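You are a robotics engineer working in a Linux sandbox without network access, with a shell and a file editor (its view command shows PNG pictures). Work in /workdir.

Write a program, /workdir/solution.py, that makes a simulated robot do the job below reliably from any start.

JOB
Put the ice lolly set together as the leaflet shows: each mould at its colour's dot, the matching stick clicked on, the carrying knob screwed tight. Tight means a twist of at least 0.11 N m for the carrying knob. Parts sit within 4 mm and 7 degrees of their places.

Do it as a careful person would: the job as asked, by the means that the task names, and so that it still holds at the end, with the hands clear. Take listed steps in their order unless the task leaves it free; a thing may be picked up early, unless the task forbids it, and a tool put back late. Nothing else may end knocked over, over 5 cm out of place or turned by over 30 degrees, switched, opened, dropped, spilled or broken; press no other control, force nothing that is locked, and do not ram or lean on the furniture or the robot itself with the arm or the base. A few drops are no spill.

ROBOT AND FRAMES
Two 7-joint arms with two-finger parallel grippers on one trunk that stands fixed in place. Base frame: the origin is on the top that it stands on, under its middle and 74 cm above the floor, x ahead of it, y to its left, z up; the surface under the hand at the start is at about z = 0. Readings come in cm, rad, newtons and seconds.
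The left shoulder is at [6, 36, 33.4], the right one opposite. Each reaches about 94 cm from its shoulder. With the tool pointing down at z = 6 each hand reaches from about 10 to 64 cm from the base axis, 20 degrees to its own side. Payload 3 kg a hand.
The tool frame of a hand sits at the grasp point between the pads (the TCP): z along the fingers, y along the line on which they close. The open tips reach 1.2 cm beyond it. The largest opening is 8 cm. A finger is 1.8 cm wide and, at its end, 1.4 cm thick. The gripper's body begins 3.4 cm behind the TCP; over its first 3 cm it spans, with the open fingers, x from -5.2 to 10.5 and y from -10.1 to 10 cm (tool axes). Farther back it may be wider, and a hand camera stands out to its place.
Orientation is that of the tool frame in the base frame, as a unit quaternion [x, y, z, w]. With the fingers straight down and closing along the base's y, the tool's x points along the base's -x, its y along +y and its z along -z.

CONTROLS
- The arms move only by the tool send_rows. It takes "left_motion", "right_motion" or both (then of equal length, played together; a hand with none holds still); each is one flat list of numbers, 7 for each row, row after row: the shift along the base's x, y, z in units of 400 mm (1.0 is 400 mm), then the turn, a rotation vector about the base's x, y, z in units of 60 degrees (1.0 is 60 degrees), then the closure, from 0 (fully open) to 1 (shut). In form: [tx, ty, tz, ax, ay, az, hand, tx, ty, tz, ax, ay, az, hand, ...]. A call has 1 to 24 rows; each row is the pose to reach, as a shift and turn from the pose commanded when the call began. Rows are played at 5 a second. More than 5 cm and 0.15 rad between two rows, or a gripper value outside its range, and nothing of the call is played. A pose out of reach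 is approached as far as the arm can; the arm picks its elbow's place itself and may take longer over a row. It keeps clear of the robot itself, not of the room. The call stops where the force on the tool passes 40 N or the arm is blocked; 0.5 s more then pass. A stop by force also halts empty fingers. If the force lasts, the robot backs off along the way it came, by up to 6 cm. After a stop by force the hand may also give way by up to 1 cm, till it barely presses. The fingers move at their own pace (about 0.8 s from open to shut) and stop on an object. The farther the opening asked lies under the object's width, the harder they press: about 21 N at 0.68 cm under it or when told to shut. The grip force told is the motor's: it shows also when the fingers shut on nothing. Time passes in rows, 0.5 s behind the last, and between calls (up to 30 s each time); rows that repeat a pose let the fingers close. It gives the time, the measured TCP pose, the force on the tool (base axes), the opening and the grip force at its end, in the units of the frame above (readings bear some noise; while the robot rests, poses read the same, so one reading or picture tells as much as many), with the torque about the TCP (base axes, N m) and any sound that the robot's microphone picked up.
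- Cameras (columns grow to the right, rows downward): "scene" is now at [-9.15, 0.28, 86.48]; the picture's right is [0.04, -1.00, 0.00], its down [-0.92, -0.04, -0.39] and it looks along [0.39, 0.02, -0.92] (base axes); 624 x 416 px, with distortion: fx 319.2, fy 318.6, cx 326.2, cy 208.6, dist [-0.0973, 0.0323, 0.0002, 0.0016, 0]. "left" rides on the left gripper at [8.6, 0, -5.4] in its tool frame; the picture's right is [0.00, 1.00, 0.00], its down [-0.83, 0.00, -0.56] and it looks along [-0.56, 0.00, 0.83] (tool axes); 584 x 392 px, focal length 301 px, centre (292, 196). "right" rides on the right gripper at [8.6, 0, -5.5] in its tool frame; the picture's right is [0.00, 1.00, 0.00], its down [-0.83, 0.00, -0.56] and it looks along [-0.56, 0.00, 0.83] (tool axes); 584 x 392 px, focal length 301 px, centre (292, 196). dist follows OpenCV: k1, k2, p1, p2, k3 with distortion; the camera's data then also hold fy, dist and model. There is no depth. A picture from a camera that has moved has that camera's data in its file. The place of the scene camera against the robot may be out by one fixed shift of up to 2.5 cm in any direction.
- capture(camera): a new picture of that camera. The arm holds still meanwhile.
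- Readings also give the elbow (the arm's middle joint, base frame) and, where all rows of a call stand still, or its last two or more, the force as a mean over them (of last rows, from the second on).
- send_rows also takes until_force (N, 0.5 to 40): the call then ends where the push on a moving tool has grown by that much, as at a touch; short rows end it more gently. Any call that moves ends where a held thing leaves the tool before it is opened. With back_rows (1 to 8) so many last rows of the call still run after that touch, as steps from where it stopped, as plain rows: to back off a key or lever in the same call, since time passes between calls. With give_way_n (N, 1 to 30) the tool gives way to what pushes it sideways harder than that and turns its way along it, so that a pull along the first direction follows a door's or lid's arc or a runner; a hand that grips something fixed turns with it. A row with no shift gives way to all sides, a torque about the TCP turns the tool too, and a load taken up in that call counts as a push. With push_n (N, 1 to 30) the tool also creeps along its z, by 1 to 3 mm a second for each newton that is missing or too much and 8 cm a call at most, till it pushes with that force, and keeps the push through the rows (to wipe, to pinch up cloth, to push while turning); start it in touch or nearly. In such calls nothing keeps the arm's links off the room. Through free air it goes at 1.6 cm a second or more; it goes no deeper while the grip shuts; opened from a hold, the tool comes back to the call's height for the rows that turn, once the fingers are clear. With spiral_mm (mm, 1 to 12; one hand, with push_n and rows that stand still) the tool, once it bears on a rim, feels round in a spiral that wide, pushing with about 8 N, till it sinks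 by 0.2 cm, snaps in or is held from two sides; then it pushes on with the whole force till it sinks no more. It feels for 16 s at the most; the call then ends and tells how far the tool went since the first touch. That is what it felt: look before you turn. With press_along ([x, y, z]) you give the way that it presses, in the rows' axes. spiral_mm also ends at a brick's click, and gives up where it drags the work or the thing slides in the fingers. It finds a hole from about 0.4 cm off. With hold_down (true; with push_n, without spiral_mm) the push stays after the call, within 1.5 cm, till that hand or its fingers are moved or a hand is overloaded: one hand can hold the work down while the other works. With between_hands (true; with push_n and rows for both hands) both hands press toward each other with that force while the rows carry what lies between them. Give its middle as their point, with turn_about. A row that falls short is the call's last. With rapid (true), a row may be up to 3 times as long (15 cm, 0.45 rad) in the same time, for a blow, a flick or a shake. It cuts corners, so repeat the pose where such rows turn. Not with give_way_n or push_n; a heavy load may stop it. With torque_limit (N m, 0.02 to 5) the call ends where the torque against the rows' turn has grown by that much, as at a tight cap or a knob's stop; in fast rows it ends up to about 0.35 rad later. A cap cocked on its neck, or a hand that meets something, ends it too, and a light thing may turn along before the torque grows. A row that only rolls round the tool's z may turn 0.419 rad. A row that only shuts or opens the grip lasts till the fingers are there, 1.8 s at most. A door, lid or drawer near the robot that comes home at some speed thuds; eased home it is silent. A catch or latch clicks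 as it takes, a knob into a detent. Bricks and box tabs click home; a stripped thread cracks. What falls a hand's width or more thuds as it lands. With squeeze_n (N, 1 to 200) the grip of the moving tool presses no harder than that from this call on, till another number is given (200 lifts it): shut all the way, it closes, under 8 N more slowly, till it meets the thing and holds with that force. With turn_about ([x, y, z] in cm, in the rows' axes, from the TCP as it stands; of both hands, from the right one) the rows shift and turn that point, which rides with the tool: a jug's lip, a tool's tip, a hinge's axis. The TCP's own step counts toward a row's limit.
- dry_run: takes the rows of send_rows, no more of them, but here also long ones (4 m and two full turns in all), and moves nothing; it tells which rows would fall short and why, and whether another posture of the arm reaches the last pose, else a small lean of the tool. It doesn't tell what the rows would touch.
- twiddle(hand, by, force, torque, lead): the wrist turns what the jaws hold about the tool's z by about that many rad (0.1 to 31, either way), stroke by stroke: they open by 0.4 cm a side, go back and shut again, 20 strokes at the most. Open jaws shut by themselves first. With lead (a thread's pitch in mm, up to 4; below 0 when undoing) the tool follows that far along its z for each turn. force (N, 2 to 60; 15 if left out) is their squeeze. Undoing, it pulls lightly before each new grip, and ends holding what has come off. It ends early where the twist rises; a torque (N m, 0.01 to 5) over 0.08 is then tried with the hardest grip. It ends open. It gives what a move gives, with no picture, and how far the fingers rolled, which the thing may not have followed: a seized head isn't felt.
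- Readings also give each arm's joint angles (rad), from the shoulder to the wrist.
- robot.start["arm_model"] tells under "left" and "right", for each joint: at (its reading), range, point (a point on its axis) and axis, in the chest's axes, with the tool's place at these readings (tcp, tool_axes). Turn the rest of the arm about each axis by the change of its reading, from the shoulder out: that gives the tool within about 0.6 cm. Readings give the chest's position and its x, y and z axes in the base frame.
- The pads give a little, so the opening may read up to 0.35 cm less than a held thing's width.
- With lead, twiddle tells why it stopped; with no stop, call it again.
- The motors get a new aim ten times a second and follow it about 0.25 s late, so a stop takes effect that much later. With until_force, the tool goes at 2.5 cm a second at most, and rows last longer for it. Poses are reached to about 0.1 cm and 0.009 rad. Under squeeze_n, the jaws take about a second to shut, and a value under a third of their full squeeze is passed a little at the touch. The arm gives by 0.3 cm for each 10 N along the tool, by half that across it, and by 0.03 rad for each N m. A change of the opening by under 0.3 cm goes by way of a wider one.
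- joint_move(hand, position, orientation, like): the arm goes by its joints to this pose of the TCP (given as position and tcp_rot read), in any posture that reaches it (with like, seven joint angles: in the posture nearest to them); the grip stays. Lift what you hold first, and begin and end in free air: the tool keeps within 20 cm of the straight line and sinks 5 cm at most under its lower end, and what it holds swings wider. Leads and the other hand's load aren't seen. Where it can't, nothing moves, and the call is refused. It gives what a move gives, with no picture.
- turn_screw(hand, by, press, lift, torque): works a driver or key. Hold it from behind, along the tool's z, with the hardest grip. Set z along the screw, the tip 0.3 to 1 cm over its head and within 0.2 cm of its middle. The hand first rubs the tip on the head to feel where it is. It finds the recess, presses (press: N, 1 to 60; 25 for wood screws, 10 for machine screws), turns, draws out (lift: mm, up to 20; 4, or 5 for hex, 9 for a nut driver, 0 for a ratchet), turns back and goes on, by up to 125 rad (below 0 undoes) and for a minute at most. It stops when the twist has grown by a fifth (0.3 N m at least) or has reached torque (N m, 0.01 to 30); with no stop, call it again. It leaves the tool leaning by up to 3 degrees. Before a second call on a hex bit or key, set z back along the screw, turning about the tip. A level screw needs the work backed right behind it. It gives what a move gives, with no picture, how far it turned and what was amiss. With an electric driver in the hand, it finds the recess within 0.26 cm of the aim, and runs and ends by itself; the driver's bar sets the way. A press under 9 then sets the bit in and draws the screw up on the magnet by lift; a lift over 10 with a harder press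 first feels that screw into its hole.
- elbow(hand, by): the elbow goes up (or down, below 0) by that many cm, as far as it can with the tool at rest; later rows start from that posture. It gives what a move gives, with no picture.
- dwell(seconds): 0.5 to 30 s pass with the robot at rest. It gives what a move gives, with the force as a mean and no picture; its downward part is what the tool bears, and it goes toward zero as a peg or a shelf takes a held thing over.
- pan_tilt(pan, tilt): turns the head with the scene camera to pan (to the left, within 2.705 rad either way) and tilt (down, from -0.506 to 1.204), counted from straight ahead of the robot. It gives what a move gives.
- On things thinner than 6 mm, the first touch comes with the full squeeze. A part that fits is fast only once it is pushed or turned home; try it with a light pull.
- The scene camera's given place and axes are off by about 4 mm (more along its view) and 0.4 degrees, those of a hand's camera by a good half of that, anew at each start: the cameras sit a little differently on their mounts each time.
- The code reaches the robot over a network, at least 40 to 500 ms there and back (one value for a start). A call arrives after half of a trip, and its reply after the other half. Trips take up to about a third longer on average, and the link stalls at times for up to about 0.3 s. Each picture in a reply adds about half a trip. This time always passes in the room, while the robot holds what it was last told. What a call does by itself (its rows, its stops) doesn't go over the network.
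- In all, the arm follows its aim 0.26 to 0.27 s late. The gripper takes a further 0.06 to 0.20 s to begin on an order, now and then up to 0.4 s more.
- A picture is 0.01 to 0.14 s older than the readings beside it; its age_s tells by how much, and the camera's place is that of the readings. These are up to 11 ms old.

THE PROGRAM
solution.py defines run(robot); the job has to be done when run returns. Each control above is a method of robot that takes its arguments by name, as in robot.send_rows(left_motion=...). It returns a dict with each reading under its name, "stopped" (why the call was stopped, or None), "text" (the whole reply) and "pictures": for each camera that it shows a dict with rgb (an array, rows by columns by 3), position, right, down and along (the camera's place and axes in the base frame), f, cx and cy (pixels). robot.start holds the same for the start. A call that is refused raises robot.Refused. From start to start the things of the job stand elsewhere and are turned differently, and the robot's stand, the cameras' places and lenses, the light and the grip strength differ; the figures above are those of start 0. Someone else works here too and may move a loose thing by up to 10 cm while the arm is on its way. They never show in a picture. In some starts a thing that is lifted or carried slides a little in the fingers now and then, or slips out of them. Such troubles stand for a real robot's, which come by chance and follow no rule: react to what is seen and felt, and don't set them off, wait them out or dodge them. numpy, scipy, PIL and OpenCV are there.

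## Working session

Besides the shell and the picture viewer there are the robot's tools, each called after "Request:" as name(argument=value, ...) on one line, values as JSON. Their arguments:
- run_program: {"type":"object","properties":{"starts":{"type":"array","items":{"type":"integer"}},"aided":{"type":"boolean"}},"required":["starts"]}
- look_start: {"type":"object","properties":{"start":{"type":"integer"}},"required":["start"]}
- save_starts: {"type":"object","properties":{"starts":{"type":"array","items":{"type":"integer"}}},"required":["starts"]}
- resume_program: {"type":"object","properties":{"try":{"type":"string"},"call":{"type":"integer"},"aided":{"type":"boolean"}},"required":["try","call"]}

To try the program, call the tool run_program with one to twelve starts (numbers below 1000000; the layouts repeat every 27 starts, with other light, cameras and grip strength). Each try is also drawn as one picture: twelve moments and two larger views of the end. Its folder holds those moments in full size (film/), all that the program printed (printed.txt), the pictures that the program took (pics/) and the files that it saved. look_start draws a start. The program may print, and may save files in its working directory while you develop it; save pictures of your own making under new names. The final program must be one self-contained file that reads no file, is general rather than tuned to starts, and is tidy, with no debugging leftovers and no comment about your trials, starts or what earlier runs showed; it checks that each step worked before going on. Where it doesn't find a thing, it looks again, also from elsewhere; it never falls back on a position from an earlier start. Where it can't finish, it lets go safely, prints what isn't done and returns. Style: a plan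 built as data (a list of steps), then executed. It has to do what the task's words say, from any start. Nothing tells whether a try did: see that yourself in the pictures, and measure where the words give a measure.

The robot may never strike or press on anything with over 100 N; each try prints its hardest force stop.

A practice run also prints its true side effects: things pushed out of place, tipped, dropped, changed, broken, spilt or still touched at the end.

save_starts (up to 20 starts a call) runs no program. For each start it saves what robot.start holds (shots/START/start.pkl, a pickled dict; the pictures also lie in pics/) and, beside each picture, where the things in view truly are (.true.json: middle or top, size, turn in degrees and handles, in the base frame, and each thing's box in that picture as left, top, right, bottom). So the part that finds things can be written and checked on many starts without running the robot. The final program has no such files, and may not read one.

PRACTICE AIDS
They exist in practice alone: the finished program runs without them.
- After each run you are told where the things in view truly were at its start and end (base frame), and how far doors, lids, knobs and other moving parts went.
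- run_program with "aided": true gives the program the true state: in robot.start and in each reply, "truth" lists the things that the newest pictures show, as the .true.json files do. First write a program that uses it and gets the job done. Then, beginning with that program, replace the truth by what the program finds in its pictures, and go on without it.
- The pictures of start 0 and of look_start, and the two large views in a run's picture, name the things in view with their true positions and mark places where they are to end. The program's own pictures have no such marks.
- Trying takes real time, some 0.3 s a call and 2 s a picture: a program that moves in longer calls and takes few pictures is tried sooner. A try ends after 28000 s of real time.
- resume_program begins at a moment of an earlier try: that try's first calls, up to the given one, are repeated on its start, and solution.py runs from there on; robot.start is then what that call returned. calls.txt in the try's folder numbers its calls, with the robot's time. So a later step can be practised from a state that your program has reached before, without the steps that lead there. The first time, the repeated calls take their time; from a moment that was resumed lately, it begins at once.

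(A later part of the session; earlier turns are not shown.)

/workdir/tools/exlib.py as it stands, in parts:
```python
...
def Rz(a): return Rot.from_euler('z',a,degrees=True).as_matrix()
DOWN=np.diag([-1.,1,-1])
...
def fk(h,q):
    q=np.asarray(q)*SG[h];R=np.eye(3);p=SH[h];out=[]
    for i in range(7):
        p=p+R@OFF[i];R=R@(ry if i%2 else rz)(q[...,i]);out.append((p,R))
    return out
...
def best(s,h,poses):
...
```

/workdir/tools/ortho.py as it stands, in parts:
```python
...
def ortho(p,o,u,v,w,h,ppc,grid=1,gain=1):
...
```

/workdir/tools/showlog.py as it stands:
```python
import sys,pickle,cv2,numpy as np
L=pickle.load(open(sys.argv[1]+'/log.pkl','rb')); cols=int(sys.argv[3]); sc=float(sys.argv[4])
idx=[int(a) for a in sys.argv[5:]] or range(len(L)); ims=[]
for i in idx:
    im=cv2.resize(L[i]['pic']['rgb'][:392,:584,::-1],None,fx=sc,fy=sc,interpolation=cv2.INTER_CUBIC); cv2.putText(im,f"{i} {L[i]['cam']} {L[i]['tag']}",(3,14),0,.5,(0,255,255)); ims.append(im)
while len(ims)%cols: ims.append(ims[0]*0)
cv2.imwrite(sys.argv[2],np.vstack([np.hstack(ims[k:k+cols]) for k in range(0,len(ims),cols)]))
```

```bash
cd /workdir; cut -c1-175 runs/006_start4/printed.txt | grep -v '^cap' | sed -n 11,66p; grep -c . runs/006_start3/printed.txt; tail -22 runs/006_start3/calls.txt; python3 tools/showlog.py runs/006_start3 view/a.png 3 1.1;python3 tools/showlog.py runs/006_start4 view/b.png 3 1.1
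```

```text
left mv [34.49 25.65 15.05] err [ 0.    0.01 -0.01] F [0.6, -0.1, 0.1] T [-0.02, -0.02, -0.04] open 4.41 t 25.4 {}
left mv [34.5 25.7  7.3] err [ 0.15  0.04 -0.07] F [0.1, 0.4, 0.5] T [-0.02, 0.01, 0.03] open 4.41 t 27.3 {}
left mv [34.5 25.7  7.3] err [ 0.14  0.03 -0.07] F [0.2, 0.2, 0.6] T [0.02, 0.01, -0.01] open 2.47 t 28.3 {}
left mv [34.5 25.7 18. ] err [ 0.09  0.14 -0.18] F [-0.4, 0.7, -0.6] T [0.02, 0.0, -0.01] open 2.47 t 30.6 {}
left jm [29.8 -1.3 18. ] err [-0.03 -0.04 -0.04] q [ 1.23 -0.05 -0.23  2.58 -0.02  0.61 -0.78] dq [ 0.05  0.   -0.05 -0.   -0.   -0.    0.01] maxmove 0.75 dt 2.0 None
left mv [29.79 -1.28  6.  ] err [-0.    0.04  1.22] F [0.6, -0.2, 0.9] T [0.0, 0.03, 0.02] open 2.47 t 37.9 {'stopped': "stopped in row 12 (left hand): the force on the tool c
left mv [29.79 -1.24  7.22] err [-0.12 -0.01  0.01] F [1.4, 0.1, -0.1] T [-0.05, 0.03, -0.02] open 4.38 t 39.1 {}
left mv [29.79 -1.28 18.  ] err [-0.14  0.04 -0.09] F [0.3, -0.2, 0.0] T [0.02, 0.02, 0.01] open 4.38 t 40.5 {}
left jm [42.  41.3 15. ] err [-0.05  0.03  0.  ] q [ 0.17 -0.19 -0.35  2.84 -0.14  0.48 -1.62] dq [ 0.01 -0.   -0.02  0.   -0.   -0.    0.  ] maxmove 1.06 dt 2.6 None
left mv [41.95 41.33 15.  ] err [ 0.01 -0.08 -0.01] F [-0.6, -0.4, -0.1] T [0.0, -0.03, 0.02] open 4.38 t 43.9 {}
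left mv [42.  41.3  7.3] err [-0.07  0.04 -0.04] F [0.8, 0.2, -0.7] T [0.0, 0.02, 0.01] open 4.38 t 45.6 {}
left mv [42.  41.3  7.3] err [-0.07  0.03 -0.04] F [-0.1, 0.4, 0.8] T [0.03, 0.02, -0.01] open 2.45 t 46.8 {}
left mv [42.  41.3 18. ] err [ 0.02 -0.04 -0.1 ] F [-0.7, -0.4, 0.0] T [-0.01, -0.04, 0.05] open 2.45 t 48.2 {}
left jm [31.4  5.7 18. ] err [-0.04 -0.03  0.  ] q [ 0.81 -0.18  0.06  2.73  0.02  0.59 -0.94] dq [-0.03 -0.    0.03  0.    0.01 -0.01 -0.  ] maxmove 0.64 dt 1.8 None
left mv [31.41  5.74  6.  ] err [-0.01 -0.01  1.29] F [-0.6, -0.8, 1.8] T [0.0, -0.01, -0.01] open 2.45 t 55.3 {'stopped': "stopped in row 13 (left hand): the force on the too
left mv [31.4   5.73  7.29] err [ 0.09 -0.01 -0.02] F [0.4, -0.8, 0.0] T [0.01, -0.01, 0.01] open 4.37 t 56.3 {}
left mv [31.41  5.74 18.  ] err [-0.07 -0.15  0.09] F [-0.2, 0.2, 0.3] T [0.0, -0.01, -0.03] open 4.37 t 57.7 {}
REFUSED it found no way there; nothing moved
left mv [31.34  5.59 18.09] err [ 0.04 -0.01  0.  ] F [0.5, 0.5, -0.2] T [0.0, -0.05, -0.02] open 4.37 t 58.6 {}
left mv [34.5 33.5  7.3] err [ 0.04  0.12 -0.1 ] F [-0.7, 0.8, 0.2] T [0.0, 0.02, -0.02] open 4.37 t 65.0 {}
left mv [34.5 33.5  7.3] err [ 0.03  0.14 -0.1 ] F [0.4, -0.4, -0.2] T [0.02, 0.02, 0.31] open 2.68 t 66.2 {}
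left mv [34.5 33.5 18. ] err [ 0.14  0.08 -0.13] F [0.1, -0.8, 0.0] T [-0.02, 0.03, 0.0] open 2.46 t 67.7 {}
left jm [33.  12.8 18. ] err [ 0.02 -0.04  0.01] q [ 0.08 -0.37  0.71  2.83  0.41  0.64 -1.38] dq [ 0.02  0.   -0.02  0.   -0.02 -0.01  0.01] maxmove 1.07 dt 2.4 None
left mv [33.03 12.75  6.  ] err [-0.    0.01  5.76] F [-0.4, 0.9, 0.6] T [0.0, -0.01, 0.01] open 2.46 t 73.7 {'stopped': "stopped in row 8 (left hand): the force on the tool c
left mv [33.03 12.76 11.76] err [ 0.    0.   -0.01] F [-0.2, -0.1, 0.6] T [0.04, 0.02, 0.01] open 4.38 t 74.9 {}
left mv [33.03 12.75 18.  ] err [-0.    0.03 -0.08] F [0.3, -0.3, -0.1] T [0.05, 0.0, 0.02] open 4.38 t 76.1 {}
left jm [36. 40. 34.] err [-0.06 -0.01 -0.02] q [-0.39 -0.83  0.23  2.76  0.18  1.21 -0.3 ] dq [ 0.03  0.01 -0.02  0.   -0.02 -0.    0.02] maxmove 1.06 dt 2.2 None
right jm [ 37.9 -24.5  17. ] err [-0.01  0.04  0.01] q [ 0.43 -0.32 -0.1   2.91 -0.06  0.56 -1.22] dq [ 0.03  0.   -0.03 -0.   -0.02  0.    0.01] maxmove 1.37 dt 2.7 None
right mv [ 37.89 -24.46  17.01] err [ 0.   -0.01  0.01] F [-0.5, -0.4, -0.7] T [-0.03, 0.02, -0.01] open 4.0 t 82.4 {}
right mv [ 37.9 -24.5   9.2] err [-0.07  0.03  0.01] F [-0.1, -0.1, 0.0] T [0.01, 0.0, 0.01] open 4.0 t 84.0 {}
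right mv [ 37.9 -24.5   9.2] err [-0.06  0.04  0.01] F [0.6, 0.2, -0.2] T [0.03, 0.0, 0.02] open 1.16 t 85.3 {}
right mv [ 37.9 -24.5  20. ] err [0.03 0.02 0.  ] F [0.6, -0.4, 0.6] T [0.0, 0.0, -0.02] open 1.16 t 86.9 {}
right jm [29.7 -1.6 20. ] err [0.   0.05 0.03] q [ 0.95 -0.17  0.02  2.65  0.    0.66 -0.38] dq [-0.03 -0.    0.03 -0.    0.01 -0.   -0.01] maxmove 0.83 dt 1.9 None
right mv [29.73 -1.57 13.6 ] err [-0.07 -0.07 -0.01] F [-0.1, -0.9, -0.8] T [0.01, -0.01, 0.01] open 1.16 t 90.2 {}
right mv [29.73 -1.57 10.  ] err [-0.05 -0.12  1.47] F [-0.2, 0.8, 1.4] T [-0.07, 0.02, 0.02] open 1.16 t 92.1 {'stopped': "stopped in row 7 (right hand): the force on the too
right mv [29.73 -1.57 10.  ] err [0.06 0.   1.45] F [0.4, 0.1, 2.3] T [0.01, -0.01, 0.02] open 1.16 t 93.5 {'stopped': "stopped in row 4 (right hand): the force on the tool ch
right mv [29.79 -1.57 11.45] err [-0.01  0.02 -0.04] F [-0.1, -1.3, 14.1] T [-0.11, 0.0, 0.01] open 1.16 t 95.3 {}
right mv [29.78 -1.55 11.41] err [ 0.   -0.01  0.04] F [-0.1, 0.4, 0.1] T [0.03, -0.01, -0.01] open 4.07 t 97.2 {}
right mv [29.73 -1.57 22.  ] err [-0.09 -0.2  -0.45] F [0.2, -1.0, 1.0] T [-0.02, 0.03, 0.03] open 4.07 t 98.6 {}
TRUTH yellow lolly mould [29.2, -1.0, 4.5] -103.0 0
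NO IK
right mv [29.64 -1.77 21.55] err [ 0.01  0.   -0.05] F [0.0, -0.6, 0.0] T [-0.01, 0.01, 0.03] open 4.07 t 99.6 {}
right mv [ 30.2 -32.6   9.2] err [-0.06  6.07  2.17] F [0.4, 0.0, 1.1] T [0.01, 0.04, -0.02] open 4.07 t 104.1 {}
right mv [ 30.2 -32.6   9.2] err [-0.06  6.08  2.17] F [0.2, 0.0, 0.1] T [-0.04, 0.0, 0.01] open 0.0 t 105.3 {}
right mv [ 30.2 -32.6  20. ] err [-0.06  6.14 -8.05] F [0.2, 0.1, 0.4] T [-0.04, 0.0, -0.01] open 0.0 t 106.2 {}
right jm [31.7  5.7 20. ] err [ 0.01  0.03 -0.04] q [ 0.32  0.04  0.7   2.41 -0.04  0.7  -0.3 ] dq [-0.08  0.    0.08 -0.   -0.01 -0.    0.01] maxmove 1.56 dt 3.0 None
right mv [31.71  5.67 13.6 ] err [ 0.08 -0.04  0.06] F [-0.1, -0.5, 0.2] T [0.01, 0.03, -0.01] open 0.0 t 110.6 {}
right mv [31.71  5.67 10.  ] err [-0.03 -0.08  0.05] F [-0.2, 0.7, -0.7] T [0.01, -0.01, 0.01] open 0.0 t 112.8 {}
right mv [31.71  5.67 10.  ] err [-0.01 -0.09  0.07] F [0.2, 0.0, 0.1] T [-0.01, 0.05, -0.04] open 0.0 t 113.9 {}
right mv [31.71  5.67 10.  ] err [ 0.09 -0.04 -0.33] F [-1.2, -2.1, 15.4] T [-0.05, -0.02, -0.06] open 0.0 t 115.7 {}
right mv [31.8   5.63  9.67] err [ 0.04 -0.01  0.07] F [-0.6, -0.1, 0.2] T [0.0, 0.02, 0.01] open 4.0 t 117.8 {}
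right mv [31.71  5.67 22.  ] err [ 0.01 -0.1  -0.64] F [-0.3, 0.3, 0.0] T [-0.01, 0.0, -0.01] open 4.0 t 119.4 {}
TRUTH orange lolly mould [30.9, 5.9, 4.5] -103.0 0
TRUTH orange lolly stick [30.2, -32.6, 5.9] -88.0 0
right jm [ 38.2 -32.3  17. ] err [-0.06 -0.06 -0.02] q [ 0.1  -0.37  0.02  2.95  0.01  0.56 -1.5 ] dq [-0.   -0.   -0.    0.    0.   -0.01 -0.  ] maxmove 1.17 dt 2.6 None
right mv [ 38.14 -32.36  16.98] err [0.01 0.03 0.  ] F [1.0, 0.2, 0.2] T [-0.01, 0.01, -0.01] open 4.0 t 122.8 {}
38
17 26.0 s capture
18 27.9 s send_rows
19 27.9 s capture
20 29.4 s send_rows
21 57.8 s twiddle
22 87.3 s twiddle
23 117.4 s twiddle
24 147.8 s twiddle
25 177.2 s twiddle
26 177.2 s capture
27 177.3 s capture
28 179.3 s send_rows
29 180.7 s send_rows
30 182.0 s send_rows
31 183.4 s send_rows
32 184.8 s send_rows
33 186.1 s send_rows
34 187.5 s send_rows
35 188.9 s send_rows
36 190.3 s send_rows
37 190.3 s capture
38 190.4 s capture
```

View /workdir/view/a.png

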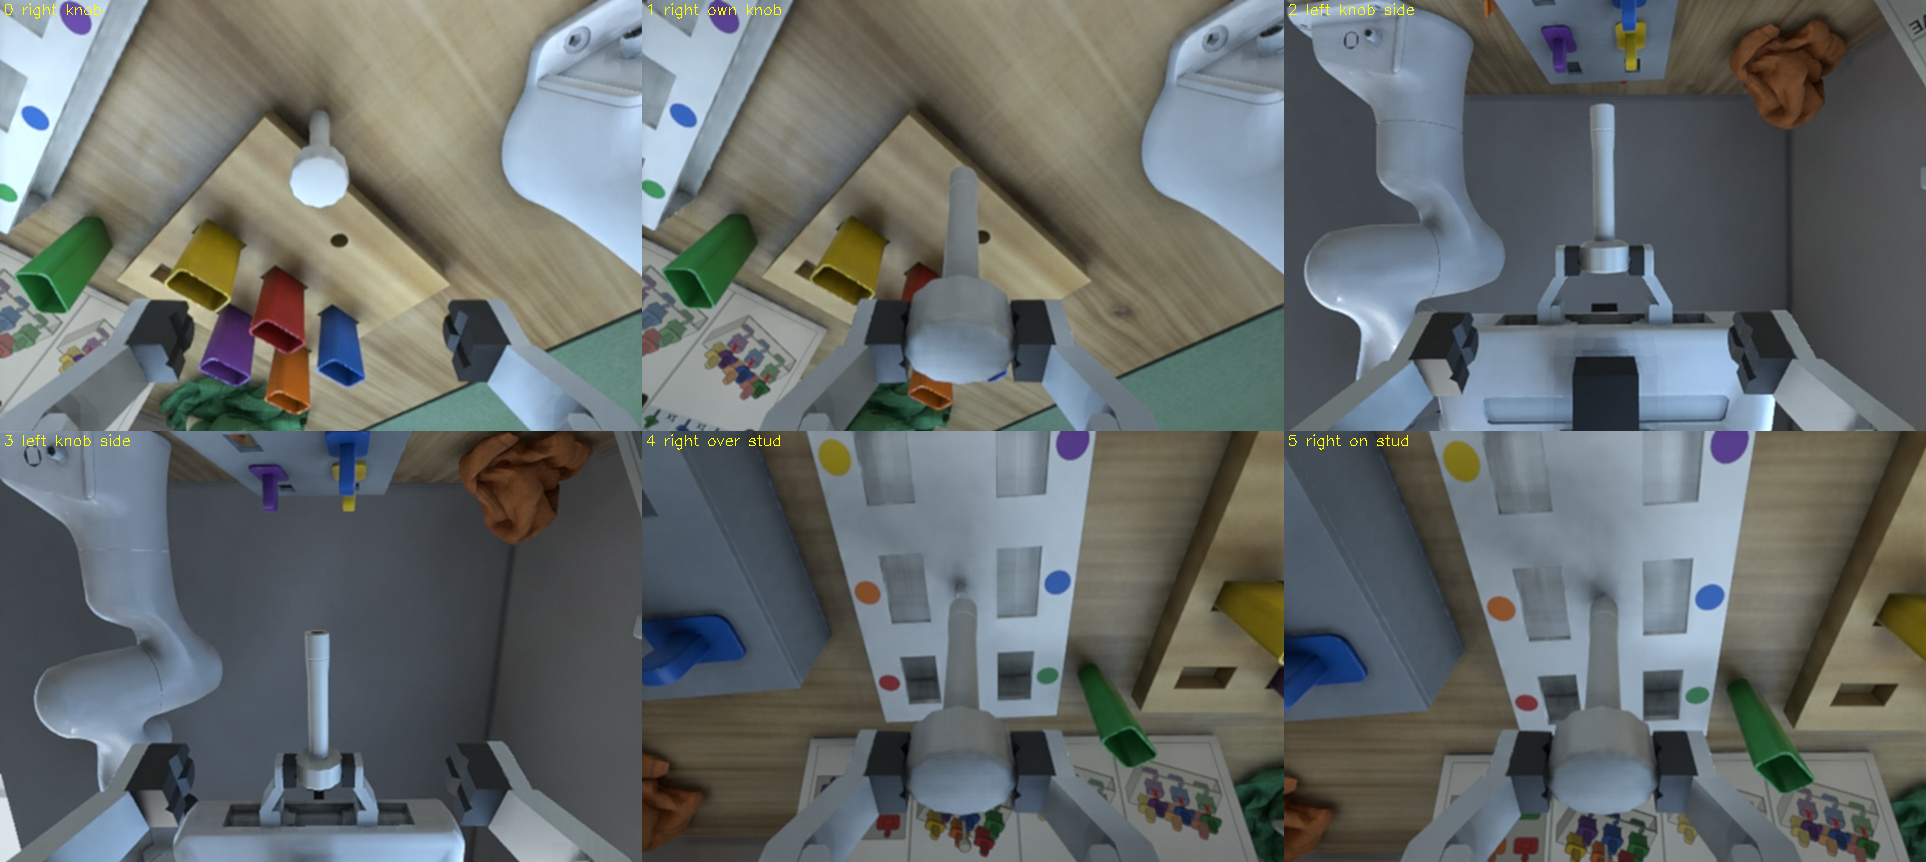

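View /workdir/runs/006_start4/film.png

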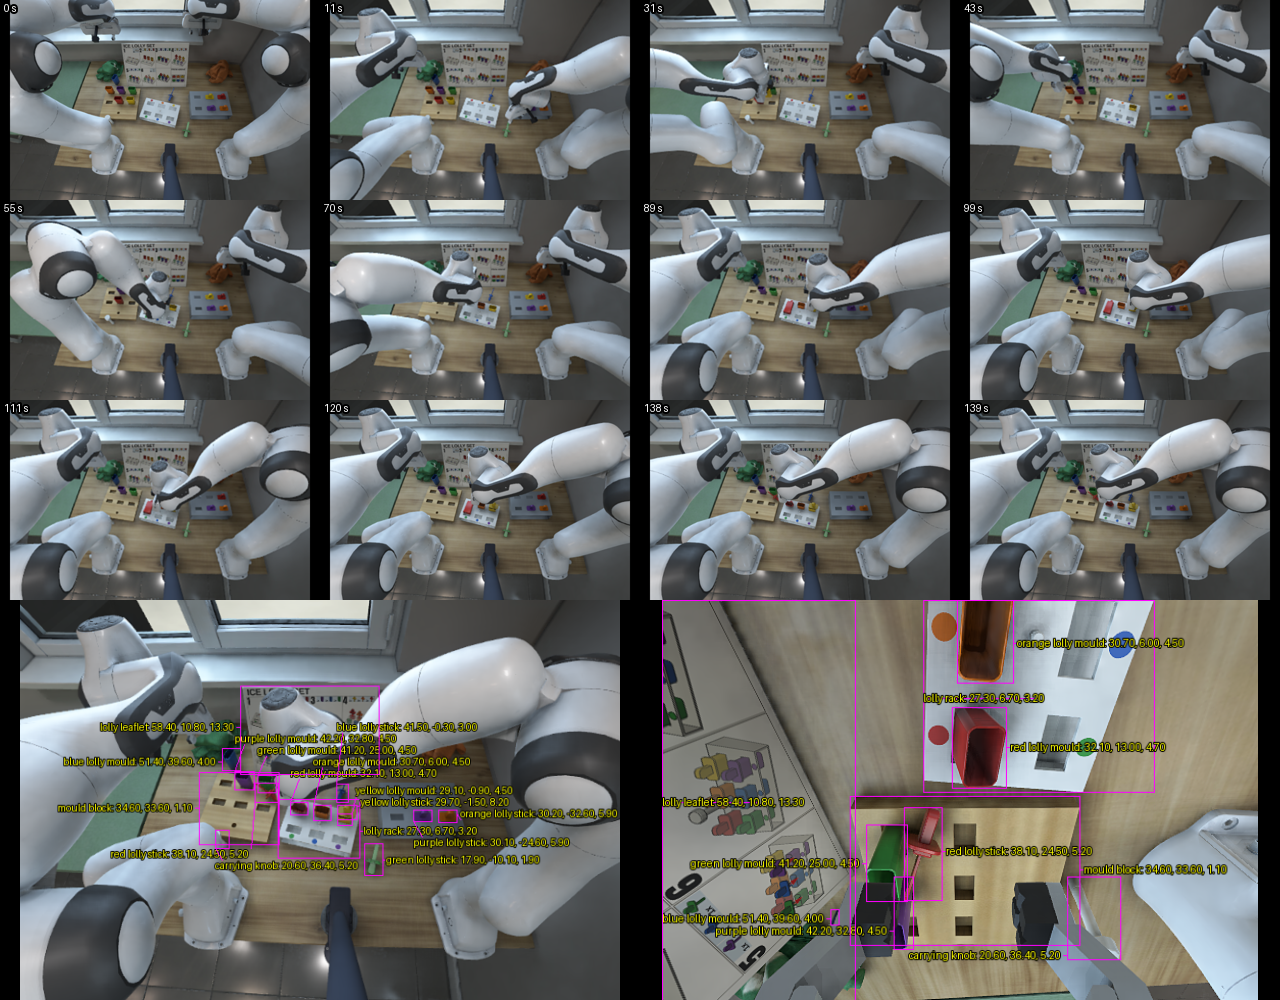

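```bash
cd /workdir; python3 - <<'E'
import sys; sys.path.insert(0,'/workdir/tools')
from ortho import *
from exlib import *
np.set_printoptions(precision=2,suppress=True)
class S: pass
def path(h,q0,q1):
    Q=q0+(q1-q0)*np.linspace(0,1,21)[:,None]; P=fk(h,Q)[6][0]
    d=P[-1]-P[0]; dev=np.linalg.norm(np.cross(P-P[0],d),axis=1)/np.linalg.norm(d)
    print('q1',q1,'dev %.1f sink %.1f'%(dev.max(),min(P[0,2],P[-1,2])-P[:,2].min()),'elbow',fk(h,q1)[3][0],'wrist',fk(h,q1)[4][0])
s=S(); s.last=pickle.load(open('shots/15/start.pkl','rb'))
path('left',np.array(s.last['left_joint angles']),best(s,'left',[([31.4,22.4,15],Rz(-100+k)@DOWN) for k in (0,180)])[1])
s.last={'left_joint angles':[0.81,-0.18,0.06,2.73,0.02,0.59,-0.94]}
path('left',np.array(s.last['left_joint angles']),best(s,'left',[([34.5,33.5,15],Rz(-90+k)@DOWN) for k in (0,180)])[1])
path('left',np.array([0.082, -0.422, 0.079, 2.552, 0.038, 1.012, 0.136]),np.array([1.23,-0.74,-1.13,2.95,-0.97,0.83,-0.5]))
L=pickle.load(open('runs/006_start3/log.pkl','rb'))
i1=ortho(L[2]['pic'],[33,-8,25.3],[1,0,0],[0,0,1],8,13,60,1,1.2)
L=pickle.load(open('runs/005_start13/log.pkl','rb'))
i2=ortho(L[4]['pic'],[36,12,27.2],[1,0,0],[0,0,1],8,13,60,1,1.2)
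i3=ortho(L[3]['pic'],[36,12,27.2],[1,0,0],[0,0,1],8,13,60,1,1.2)
cv2.imwrite('view/a.png',np.hstack([i1,i2,i3]))
L=pickle.load(open('runs/006_start4/log.pkl','rb'))
cv2.imwrite('view/b.png',np.vstack([np.hstack([cv2.resize(L[i]['pic']['rgb'][106:286,202:382,::-1],None,fx=3.5,fy=3.5,interpolation=cv2.INTER_CUBIC) for i in r]) for r in ((0,1,2),(3,4,5))]))
E
```

```text
q1 [ 1.52 -1.13 -1.37  2.96 -1.29  1.18 -0.42] dev 12.1 sink 0.0 elbow [12.74 64.26 48.31] wrist [29.26 30.94 35.7 ]
q1 [ 1.14 -1.28 -1.41  2.95 -1.36  1.31 -0.62] dev 10.5 sink 0.0 elbow [ 0.98 66.57 43.74] wrist [29.39 40.66 35.7 ]
q1 [ 1.23 -0.74 -1.13  2.95 -0.97  0.83 -0.5 ] dev 3.6 sink 0.0 elbow [ 6.78 56.13 59.11] wrist [29.68 33.25 36.86]
```

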